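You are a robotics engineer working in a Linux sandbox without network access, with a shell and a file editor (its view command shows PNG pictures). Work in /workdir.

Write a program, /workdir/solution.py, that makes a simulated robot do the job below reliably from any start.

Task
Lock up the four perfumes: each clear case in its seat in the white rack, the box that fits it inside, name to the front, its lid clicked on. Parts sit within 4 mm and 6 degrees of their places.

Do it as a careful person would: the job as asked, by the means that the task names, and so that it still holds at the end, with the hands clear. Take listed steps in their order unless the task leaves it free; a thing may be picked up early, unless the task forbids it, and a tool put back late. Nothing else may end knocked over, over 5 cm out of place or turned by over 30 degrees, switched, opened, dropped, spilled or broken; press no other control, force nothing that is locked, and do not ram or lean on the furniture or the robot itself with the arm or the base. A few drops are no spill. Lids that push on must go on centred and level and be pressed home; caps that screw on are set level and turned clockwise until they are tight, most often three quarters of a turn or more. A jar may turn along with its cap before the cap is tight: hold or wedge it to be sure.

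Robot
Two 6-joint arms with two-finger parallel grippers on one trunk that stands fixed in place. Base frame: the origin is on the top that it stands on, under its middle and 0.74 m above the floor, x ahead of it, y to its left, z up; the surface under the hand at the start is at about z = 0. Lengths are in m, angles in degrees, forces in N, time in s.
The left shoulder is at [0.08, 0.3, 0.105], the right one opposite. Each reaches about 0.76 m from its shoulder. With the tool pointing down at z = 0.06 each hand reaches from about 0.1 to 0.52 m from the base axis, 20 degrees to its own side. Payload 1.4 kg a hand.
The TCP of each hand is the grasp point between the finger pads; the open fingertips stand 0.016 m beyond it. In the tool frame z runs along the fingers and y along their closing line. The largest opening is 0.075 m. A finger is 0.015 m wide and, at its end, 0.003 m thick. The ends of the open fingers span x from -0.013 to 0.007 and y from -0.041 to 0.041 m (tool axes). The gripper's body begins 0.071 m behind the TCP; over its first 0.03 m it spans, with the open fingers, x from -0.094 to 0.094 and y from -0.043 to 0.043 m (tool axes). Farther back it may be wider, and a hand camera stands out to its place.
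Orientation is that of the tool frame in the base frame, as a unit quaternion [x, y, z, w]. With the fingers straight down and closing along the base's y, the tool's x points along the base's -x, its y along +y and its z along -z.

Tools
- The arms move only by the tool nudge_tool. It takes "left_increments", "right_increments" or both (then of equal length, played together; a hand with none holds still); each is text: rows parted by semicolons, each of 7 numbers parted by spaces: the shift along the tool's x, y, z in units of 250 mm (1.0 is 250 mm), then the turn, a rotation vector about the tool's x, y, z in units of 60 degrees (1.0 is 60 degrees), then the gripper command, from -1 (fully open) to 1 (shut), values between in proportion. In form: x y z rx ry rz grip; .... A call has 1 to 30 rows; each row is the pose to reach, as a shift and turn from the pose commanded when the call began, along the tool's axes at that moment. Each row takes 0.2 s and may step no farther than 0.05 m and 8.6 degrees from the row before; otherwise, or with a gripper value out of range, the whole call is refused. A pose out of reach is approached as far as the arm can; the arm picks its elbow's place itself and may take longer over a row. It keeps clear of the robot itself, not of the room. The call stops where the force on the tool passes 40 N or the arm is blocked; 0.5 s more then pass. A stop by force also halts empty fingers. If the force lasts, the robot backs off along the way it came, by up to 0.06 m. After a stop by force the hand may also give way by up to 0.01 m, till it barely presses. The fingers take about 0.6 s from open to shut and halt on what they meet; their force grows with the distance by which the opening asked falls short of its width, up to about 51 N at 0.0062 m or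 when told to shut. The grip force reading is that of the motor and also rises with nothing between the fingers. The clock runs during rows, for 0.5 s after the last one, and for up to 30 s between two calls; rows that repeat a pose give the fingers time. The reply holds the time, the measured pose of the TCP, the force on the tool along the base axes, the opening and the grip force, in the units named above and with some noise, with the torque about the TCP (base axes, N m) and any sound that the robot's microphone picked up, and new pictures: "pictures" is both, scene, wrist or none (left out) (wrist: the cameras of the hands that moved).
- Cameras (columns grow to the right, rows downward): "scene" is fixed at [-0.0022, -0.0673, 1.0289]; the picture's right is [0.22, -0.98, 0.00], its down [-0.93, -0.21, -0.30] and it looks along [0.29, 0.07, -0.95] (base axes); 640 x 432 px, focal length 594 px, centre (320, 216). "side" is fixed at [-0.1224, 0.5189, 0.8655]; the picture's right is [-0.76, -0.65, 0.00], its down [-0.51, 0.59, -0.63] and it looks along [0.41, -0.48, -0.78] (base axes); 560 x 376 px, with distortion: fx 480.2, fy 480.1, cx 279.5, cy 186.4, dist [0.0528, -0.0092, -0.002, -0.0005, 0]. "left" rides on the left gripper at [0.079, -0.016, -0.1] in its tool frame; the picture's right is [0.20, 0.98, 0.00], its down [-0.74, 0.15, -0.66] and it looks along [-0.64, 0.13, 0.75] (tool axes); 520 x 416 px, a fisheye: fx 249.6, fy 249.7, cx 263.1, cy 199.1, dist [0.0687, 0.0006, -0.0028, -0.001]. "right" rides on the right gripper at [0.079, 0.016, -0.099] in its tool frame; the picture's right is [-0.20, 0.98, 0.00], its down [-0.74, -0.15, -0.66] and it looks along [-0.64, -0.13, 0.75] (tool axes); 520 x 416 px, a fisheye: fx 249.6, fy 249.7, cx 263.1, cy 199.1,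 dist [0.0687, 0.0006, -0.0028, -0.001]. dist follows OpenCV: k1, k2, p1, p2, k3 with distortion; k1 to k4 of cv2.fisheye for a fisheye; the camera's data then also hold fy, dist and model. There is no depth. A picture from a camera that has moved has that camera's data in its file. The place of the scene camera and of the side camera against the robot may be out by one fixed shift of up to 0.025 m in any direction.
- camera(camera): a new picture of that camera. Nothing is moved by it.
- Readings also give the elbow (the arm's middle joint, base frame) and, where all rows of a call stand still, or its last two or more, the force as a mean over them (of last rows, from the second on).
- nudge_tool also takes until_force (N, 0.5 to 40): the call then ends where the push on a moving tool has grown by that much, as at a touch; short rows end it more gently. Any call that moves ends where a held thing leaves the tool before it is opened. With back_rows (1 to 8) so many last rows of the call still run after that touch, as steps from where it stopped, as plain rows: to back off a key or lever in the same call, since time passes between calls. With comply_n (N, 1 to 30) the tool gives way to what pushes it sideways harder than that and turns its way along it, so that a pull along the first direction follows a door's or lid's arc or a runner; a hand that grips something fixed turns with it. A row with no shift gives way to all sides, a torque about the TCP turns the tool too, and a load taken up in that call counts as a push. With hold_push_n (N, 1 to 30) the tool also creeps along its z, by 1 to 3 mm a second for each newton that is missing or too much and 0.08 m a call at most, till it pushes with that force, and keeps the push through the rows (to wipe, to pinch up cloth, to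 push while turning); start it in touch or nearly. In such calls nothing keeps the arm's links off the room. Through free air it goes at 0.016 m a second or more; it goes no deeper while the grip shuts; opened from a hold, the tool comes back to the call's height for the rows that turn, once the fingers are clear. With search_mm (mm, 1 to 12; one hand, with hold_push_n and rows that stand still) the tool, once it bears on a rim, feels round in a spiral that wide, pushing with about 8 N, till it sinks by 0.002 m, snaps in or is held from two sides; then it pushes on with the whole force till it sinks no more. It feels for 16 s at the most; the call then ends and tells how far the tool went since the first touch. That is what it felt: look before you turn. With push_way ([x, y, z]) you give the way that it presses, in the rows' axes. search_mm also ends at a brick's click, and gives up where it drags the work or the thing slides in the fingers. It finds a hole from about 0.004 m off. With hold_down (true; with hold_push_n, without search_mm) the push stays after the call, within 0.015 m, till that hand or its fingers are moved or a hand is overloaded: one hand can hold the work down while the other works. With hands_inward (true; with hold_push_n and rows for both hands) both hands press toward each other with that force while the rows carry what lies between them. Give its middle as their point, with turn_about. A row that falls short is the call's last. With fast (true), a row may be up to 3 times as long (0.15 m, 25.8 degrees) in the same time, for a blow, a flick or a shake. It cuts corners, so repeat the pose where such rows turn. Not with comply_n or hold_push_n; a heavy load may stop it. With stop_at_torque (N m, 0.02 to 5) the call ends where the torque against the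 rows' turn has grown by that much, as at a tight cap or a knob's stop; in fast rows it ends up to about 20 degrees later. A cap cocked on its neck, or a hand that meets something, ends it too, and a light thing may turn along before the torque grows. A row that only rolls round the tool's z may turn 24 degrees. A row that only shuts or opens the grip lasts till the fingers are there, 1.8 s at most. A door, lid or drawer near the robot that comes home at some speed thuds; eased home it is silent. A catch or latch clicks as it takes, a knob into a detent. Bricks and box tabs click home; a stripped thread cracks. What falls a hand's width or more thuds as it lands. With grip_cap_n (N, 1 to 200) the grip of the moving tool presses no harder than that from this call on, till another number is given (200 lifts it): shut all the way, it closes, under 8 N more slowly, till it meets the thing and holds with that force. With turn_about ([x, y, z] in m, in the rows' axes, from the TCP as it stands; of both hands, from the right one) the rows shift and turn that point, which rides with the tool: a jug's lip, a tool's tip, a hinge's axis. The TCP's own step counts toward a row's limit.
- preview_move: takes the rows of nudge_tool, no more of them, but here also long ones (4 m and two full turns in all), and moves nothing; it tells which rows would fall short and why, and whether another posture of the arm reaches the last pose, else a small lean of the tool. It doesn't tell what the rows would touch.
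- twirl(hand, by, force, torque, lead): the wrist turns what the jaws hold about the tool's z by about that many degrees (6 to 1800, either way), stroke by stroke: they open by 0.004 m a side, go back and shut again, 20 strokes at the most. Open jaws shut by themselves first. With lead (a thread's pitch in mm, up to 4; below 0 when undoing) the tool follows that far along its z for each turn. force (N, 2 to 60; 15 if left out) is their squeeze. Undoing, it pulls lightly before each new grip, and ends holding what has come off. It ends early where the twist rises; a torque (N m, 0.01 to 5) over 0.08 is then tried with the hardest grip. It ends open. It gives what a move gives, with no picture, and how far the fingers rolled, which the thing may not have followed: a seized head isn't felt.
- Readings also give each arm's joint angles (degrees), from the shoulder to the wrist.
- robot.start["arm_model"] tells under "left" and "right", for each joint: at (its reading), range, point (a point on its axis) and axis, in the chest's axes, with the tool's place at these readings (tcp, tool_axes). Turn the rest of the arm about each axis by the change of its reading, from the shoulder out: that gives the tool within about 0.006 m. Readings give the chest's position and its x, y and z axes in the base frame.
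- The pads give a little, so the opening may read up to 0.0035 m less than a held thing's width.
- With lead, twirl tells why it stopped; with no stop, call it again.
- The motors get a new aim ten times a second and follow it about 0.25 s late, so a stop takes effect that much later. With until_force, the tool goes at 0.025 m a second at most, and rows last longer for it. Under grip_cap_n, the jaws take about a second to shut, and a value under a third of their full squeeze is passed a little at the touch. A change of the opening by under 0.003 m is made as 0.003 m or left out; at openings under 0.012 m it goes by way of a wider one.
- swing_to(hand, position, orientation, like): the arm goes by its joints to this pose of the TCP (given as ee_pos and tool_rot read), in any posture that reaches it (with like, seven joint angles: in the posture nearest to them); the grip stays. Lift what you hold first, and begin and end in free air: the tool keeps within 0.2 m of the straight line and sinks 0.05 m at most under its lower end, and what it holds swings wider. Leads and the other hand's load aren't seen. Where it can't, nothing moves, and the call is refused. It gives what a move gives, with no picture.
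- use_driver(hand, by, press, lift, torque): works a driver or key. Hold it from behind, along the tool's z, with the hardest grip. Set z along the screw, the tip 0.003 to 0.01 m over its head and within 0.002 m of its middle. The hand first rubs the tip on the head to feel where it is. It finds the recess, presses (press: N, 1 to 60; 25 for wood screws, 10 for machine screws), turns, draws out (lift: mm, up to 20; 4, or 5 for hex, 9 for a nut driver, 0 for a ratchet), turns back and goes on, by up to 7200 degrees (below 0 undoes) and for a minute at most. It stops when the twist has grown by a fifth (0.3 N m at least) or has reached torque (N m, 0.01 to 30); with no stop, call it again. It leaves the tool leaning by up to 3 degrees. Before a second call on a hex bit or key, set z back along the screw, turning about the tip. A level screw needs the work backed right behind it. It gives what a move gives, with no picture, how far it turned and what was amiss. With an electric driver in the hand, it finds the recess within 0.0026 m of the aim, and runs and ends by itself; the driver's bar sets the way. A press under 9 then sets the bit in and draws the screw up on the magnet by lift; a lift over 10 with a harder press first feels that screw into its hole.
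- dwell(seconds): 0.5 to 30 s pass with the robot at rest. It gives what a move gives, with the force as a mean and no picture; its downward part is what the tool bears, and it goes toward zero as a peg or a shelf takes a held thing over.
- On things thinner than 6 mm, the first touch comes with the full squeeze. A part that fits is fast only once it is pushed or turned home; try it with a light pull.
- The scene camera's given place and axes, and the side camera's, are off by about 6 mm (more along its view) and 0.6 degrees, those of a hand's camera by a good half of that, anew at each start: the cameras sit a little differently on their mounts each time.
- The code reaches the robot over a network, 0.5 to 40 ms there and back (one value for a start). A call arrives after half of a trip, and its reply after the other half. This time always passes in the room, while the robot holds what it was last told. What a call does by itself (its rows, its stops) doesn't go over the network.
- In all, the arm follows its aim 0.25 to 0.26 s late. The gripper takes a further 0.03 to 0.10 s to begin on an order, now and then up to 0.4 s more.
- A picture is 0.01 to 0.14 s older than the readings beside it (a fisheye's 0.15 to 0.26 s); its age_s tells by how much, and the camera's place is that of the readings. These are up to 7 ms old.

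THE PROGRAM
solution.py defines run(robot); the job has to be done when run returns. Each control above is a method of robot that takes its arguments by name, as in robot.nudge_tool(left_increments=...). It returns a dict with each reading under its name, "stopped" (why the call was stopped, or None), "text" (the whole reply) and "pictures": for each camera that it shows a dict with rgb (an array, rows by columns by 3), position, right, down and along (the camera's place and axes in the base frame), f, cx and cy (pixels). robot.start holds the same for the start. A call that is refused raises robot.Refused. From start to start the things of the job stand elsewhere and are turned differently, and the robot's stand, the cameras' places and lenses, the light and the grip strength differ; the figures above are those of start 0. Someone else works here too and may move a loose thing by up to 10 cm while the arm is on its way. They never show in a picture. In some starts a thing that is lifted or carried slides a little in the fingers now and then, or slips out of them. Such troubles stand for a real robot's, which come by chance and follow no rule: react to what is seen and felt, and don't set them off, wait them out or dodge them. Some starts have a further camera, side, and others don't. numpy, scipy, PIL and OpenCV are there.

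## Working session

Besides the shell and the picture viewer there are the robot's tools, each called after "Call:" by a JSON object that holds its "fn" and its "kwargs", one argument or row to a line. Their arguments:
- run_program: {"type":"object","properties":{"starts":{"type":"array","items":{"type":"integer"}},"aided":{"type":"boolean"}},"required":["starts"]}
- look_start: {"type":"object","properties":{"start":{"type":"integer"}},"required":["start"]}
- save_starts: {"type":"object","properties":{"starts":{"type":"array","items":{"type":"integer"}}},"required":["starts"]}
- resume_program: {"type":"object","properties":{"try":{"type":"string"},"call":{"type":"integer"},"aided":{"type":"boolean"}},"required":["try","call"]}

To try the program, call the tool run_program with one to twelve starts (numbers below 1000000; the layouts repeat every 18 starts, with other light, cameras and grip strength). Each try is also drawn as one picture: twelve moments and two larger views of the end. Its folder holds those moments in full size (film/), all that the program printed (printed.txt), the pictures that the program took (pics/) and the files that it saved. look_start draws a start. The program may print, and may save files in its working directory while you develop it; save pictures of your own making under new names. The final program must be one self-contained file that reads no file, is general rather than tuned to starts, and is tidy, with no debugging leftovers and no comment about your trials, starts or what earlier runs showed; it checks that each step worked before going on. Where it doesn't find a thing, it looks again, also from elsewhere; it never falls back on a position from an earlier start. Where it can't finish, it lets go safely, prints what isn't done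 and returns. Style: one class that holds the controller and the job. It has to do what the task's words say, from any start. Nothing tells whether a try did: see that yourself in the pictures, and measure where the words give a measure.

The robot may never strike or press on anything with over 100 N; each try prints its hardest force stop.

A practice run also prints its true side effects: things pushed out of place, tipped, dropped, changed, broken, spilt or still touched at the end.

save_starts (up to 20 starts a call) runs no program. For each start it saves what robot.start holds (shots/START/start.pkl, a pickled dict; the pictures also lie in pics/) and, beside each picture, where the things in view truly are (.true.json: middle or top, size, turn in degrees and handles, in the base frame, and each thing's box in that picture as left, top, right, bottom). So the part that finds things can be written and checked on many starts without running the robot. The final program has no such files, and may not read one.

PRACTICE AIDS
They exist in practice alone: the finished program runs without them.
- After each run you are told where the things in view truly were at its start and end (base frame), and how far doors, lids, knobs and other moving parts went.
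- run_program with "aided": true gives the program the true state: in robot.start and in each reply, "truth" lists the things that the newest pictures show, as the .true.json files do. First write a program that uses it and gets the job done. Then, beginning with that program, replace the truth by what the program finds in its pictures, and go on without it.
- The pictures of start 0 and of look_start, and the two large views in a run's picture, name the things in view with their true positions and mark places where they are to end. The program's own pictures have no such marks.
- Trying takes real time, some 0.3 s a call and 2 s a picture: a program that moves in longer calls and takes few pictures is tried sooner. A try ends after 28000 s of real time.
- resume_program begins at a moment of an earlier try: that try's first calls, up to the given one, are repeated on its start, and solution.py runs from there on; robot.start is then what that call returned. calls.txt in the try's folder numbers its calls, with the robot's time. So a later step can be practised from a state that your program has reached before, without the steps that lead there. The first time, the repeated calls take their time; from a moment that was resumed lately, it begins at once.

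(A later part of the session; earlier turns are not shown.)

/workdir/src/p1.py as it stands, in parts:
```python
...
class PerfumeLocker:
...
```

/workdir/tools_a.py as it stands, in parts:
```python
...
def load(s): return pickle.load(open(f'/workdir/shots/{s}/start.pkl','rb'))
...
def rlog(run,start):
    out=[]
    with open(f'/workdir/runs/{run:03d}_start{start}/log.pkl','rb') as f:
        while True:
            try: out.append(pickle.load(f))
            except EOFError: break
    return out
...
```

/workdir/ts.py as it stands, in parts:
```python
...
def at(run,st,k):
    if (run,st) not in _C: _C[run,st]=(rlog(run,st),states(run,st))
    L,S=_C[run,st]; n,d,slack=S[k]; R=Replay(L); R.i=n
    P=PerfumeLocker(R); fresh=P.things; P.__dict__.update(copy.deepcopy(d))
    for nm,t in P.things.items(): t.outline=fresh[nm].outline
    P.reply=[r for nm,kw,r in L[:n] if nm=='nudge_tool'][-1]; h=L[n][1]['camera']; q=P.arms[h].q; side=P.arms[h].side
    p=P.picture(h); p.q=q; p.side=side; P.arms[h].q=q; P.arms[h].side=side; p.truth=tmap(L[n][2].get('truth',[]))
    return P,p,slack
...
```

```bash
cd /workdir; cut -c1-190 runs/012_*/dbg.txt
```

```text
[269 604s] PLAN slim lid left c1.6 w49 t30 half1 at [278.9 104.9] 
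[273 615s]  pic 75 l rack:97/140 slc:85/49 *sll:83/80 d[ 0.3 -0.4  0.4  0.3 -0.1 -0.2]
[275 620s]  grip 48.7 f34.7 centre 0.8
[277 622s]  pic 76 l rack:92/100 slc:77/84 *sll:95/41 d[ 0.5 -0.1 -0.1 -0.5  0.   0.2]
[279 626s]  pic 77 l rack:96/29 slc:79/58 *sll:95/45 d[ 0.2  0.3  0.   0.1 -0.2 -0.6] EST[-0.6 -3.2 43.8] TRUE[-0.5 -3.1 43.5] y0 t5/0
[282 634s]  settle [-0.4 -0.9] -> [ 0.1  0.1  0.3 -0.   0.8] n 2 h 23.9
[283 634s]  pic 78 l rack:100/32 slc:83/53 *sll:95/45 d[ 0.1 -0.   0.  -0.3  0.  -0. ] EST[-0.3 -2.2 35.1] TRUE[ 0.3 -2.  34.5] y2 t3/0
[285 640s]  settle [0.2 0.6] -> [-0.1  0.2 -0.3 -0.1  0.2] n 2 h 23.7
[286 644s]  moved F [-1.4  0.6 -0.2] rel [ 0.6  0.5  7.   0.4 -0.2  0.2]
[287 644s]  pic 79 l rack:67/40! slc:77/44 *sll:95/44 d[-0.1 -0.1  0.  -0.   0.1  0.3] EST[-0.4 -0.1  7.4] TRUE[0.  0.  6.5] y0 t1/0
[288 646s]  moved F [-1.6  0.1  3.3] rel [-0.2  0.4  5.1 -0.6  0.1  0.3]
[290 650s]  push [ 0  0 -8] rel [ 0.1  0.3  5.1 -0.5  0.1  0.3] clicked False
[291 650s]  pic 80 l rack:84/39 slc:59/44! *sll:95/44 d[-0.  -0.  -0.  -0.   0.   0.1] EST[-0.  -0.4  5.5] TRUE[0.  0.  5.5] y0 t0/0
[292 653s]  NOTE ['heard: snap']
[293 654s]  push [  0   0 -15] rel [ 0.4  0.6  4.3 -0.5 -0.   0.4] clicked False
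[294 654s]  pic 81 l rack:87/39 slc:68/44! *sll:95/45 d[-0.  -0.1 -0.  -0.1 -0.1  0.1] EST[-0.3 -0.5  4.5] TRUE[0.  0.  4.5] y0 t0/0
[296 658s]  push [  0   0 -22] rel [ 0.4  0.2  4.6 -0.6 -0.1  0.5] clicked False
[297 658s]  pic 82 l rack:92/39 slc:59/44! *sll:95/44 d[-0.  -0.  -0.  -0.1 -0.1  0. ] EST[-0.3 -0.5  4.5] TRUE[0.  0.  4.5] y0 t0/0
[299 662s]  push [  0   0 -30] rel [-0.1  0.5  4.5 -0.7 -0.1  0.5] clicked False
[300 662s]  pic 83 l rack:89/39 slc:62/35! *sll:97/44 d[ 0.   0.   0.   0.  -0.1 -0. ] EST[-0.2 -0.5  4.5] TRUE[0.  0.  4.5] y0 t0/0
[303 665s]  pic 84 l rack:83/43 slc:86/30 *sll:97/80 d[ 0.9  0.8  4.7  0.1 -0.5  0.1] EST[-0.7 -0.7  4.9] TRUE[0.  0.  4.5] y0 t0/0
[303 665s] PLAN broad lid right c3.1 w49 t45 half0 at [207.4 -57.6] 
[307 678s]  pic 85 r rack:94/135 brc:47/61! *brl:91/78 d[-0.3  0.4 -0.8  0.1  0.1  0. ]
[309 683s]  grip 48.7 f34.5 centre 1.1
[311 685s]  pic 86 r rack:95/144 brc:29/62! *brl:100/27 d[-0.8 -0.3 -1.3 -0.2  2.4 -0.1]
[313 689s]  pic 87 r rack:68/35! brc:69/65 *brl:96/29 d[ 0.2  0.   1.5 -0.1 -2.5  0. ] EST[ 3.7 -4.1 44.2] TRUE[ 2.5 -2.6 43.5] y0 t5/0
[316 697s]  settle [-2.9 -0.6] -> [ 0.3 -0.2  0.4 -0.3 -0.4] n 2 h 24.0
[317 697s]  pic 88 r rack:75/28 brc:66/60 *brl:93/29 d[-0.2  0.3 -0.   0.  -0.   0.5] EST[ 1.4 -0.5 34.9] TRUE[-0.3  2.  33.5] y-1 t3/0
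[318 700s]  settle [-1.2  0.1] -> [ 0.3 -0.   1.  -0.5  0.2] n 1 h 24.1
[319 700s]  pic 89 r rack:46/28! brc:75/64 *brl:92/28 d[-0.   0.2 -0.  -0.   0.   0.3] EST[-0.1 -0.  35.3] TRUE[-2.3  1.6 33.5] y-2 t3/0
[320 704s]  settle [ 0.4 -0.3] -> [ 0.4  0.1  1.2 -0.5  0. ] n 1 h 24.2
[321 707s]  moved F [-5.3 -3.1  0.6] rel [ 0.8 -0.1 12.2  1.2 -0.6  0. ]
[322 707s]  pic 90 r rack:75/20! brc:82/39 *brl:100/26 d[-0.5  0.  -1.1  0.4  2.7  0.1] EST[-1.3 -0.2 10.6] TRUE[-2.1  0.6 10.5] y-2 t1/0
[324 711s]  push [ 0  0 -8] rel [ 0.1  0.3  9.8  1.4  2.2 -0. ] clicked False
[325 711s]  pic 91 r rack:60/20! brc:79/39 *brl:100/26 d[-0.  -0.   0.  -0.1  0.  -0. ] EST[-1.2  0.  10.3] TRUE[-2.3  1.6 10.5] y-2 t1/0
[327 713s]  pic 92 r rack:84/26 brc:84/57 *brl:96/26 d[ 0.  -0.1 -0.1 -0.1  0.1 -0.2] EST[-0.6  0.  27.9] TRUE[-2.3  1.6 27.5] y-2 t1/0
[334 734s]  settle [-0.3  1.1] -> [ 0.2 -0.2 -0.7 -0.2  1.1] n 6 h 22.9
[335 734s]  pic 93 r rack:51/31! brc:79/64 *brl:100/27 d[ 0.   0.  -0.  -0.1 -0.   0.1] EST[-0.1 -1.1 33.9] TRUE[-2.  -0.3 33.5] y-1 t5/0
[338 743s]  settle [0.2 0.3] -> [-0.2  0.1 -0.5 -0.2  0.6] n 3 h 22.9
[339 746s]  moved F [-3.3 -1.6  0.5] rel [ 0.   0.8 11.6 -0.5 -0.1  0.7]
[340 746s]  pic 94 r rack:90/22 brc:81/38 *brl:100/26 d[-0.  -0.1  0.1 -0.  -0.  -0.2] EST[-0.5 -0.5 12.2] TRUE[-2.1  0.6 12.5] y-2 t2/0
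[342 750s]  push [ 0  0 -8] rel [ 0.7  0.6 11.2 -0.5 -0.  -0.6] clicked False
[343 750s]  pic 95 r rack:95/22 brc:81/38 *brl:100/26 d[-0.3 -0.   0.6  0.1  0.8 -0. ] EST[-0.6 -0.6 11.3] TRUE[-3.1  0.5 11.5] y-2 t0/0
[345 752s]  pic 96 r rack:68/29! brc:85/61 *brl:96/26 d[-0.2  0.1  0.3  0.3 -0.2  0.1] EST[ 0.2 -0.8 29.7] TRUE[-3.  -0.5 28.5] y-2 t2/0
[348 760s]  settle [-0.6  1. ] -> [ 0.2  0.1 -0.4 -0.   0.1] n 2 h 21.8
[349 760s]  pic 97 r rack:74/27! brc:81/64 *brl:92/26 d[-0.   0.   0.  -0.2  0.1  0. ] EST[-0.4 -0.8 33.4] TRUE[-3.1  0.5 32.5] y-1 t4/0
[351 766s]  settle [0.5 0.1] -> [ 0.1  0.1  0.3  0.1 -0.7] n 2 h 22.8
[352 770s]  moved F [-3.9 -1.8  2.3] rel [ 0.1 -0.  12.5  0.2  0.  -0.6]
[353 770s]  pic 98 r rack:95/20 brc:89/38 *brl:100/22 d[-0.1  0.1  0.1  0.1  0.1  0.1] EST[-0.4 -0.9 11.8] TRUE[-3.1  0.5 11.5] y-2 t1/0
[355 774s]  push [ 0  0 -8] rel [ 0.5  2.1 10.2  0.4  0.3 -0.4] clicked False
[356 774s]  pic 99 r rack:100/22 brc:84/38 *brl:96/25 d[-0.  -0.1  1.   0.1 -0.6 -0.1] EST[-0.3 -1.  11.6] TRUE[-2.  -0.3 10.5] y-2 t1/0
[358 776s]  pic 100 r rack:84/32 brc:87/62 *brl:96/26 d[-0.1  0.  -0.2 -0.1  0.2  0. ] EST[ 0.3 -1.3 29.7] TRUE[-2.  -0.3 28.5] y-2 t1/0
[362 786s]  settle [-0.7  1.4] -> [-0.3 -0.  -0.3  0.   0.2] n 3 h 22.1
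[363 786s]  pic 101 r rack:56/32! brc:84/64 *brl:100/26 d[-0.1  0.   0.  -0.   0.1  0. ] EST[ 0.4 -0.7 33.4] TRUE[-2.1  0.6 32.5] y-1 t2/0
[363 786s]  settle [-0.4  0.1] -> [-0.4  0.1 -0.3  0.2  0.3] n 0 h 22.4
[364 790s]  moved F [-4.  -2.8  1.7] rel [-0.2  0.3 12.2 -0.3  0.   0.3]
[365 790s]  pic 102 r rack:90/22 brc:76/39 *brl:96/26 d[-0.   0.   0.3  0.1 -0.2 -0. ] EST[-0.  -0.2 12. ] TRUE[-2.1  0.6 10.5] y-1 t1/0
[367 794s]  push [ 0  0 -8] rel [-0.2  1.2 11.1  0.   0.1 -0.4] clicked False
[368 794s]  pic 103 r rack:81/22 brc:71/39 *brl:100/22 d[-0.4  0.3  0.2  0.2  0.2  0.3] EST[-0.2 -0.4 11.8] TRUE[-2.  -0.3 10.5] y-1 t1/0
```

```bash
cd /workdir
python3 - <<'E'
import re
p=open('tools_a.py').read()
p+='''
def plog(run,st):
    """log indexed by call number, also for resumed runs"""
    import glob
    L=rlog(run,st); ns=[int(f.split('_')[-1][:-4]) for f in glob.glob(f'/workdir/runs/{run:03d}_start{st}/ck_*.pkl')]
    if L[0][2].get('t',1)>0: L=[L[0]]*(min(ns)+1)+L[1:]
    return L
'''
open('tools_a.py','w').write(p)
p=open('ts.py').read()
p=p.replace("(rlog(run,st),states","(plog(run,st),states").replace("P=PerfumeLocker(R);","R.start=load(0); P=PerfumeLocker(R);")
open('ts.py','w').write(p)
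E
python3 ts.py 12 15 78 83 88 90
```

```text
(no output)
```

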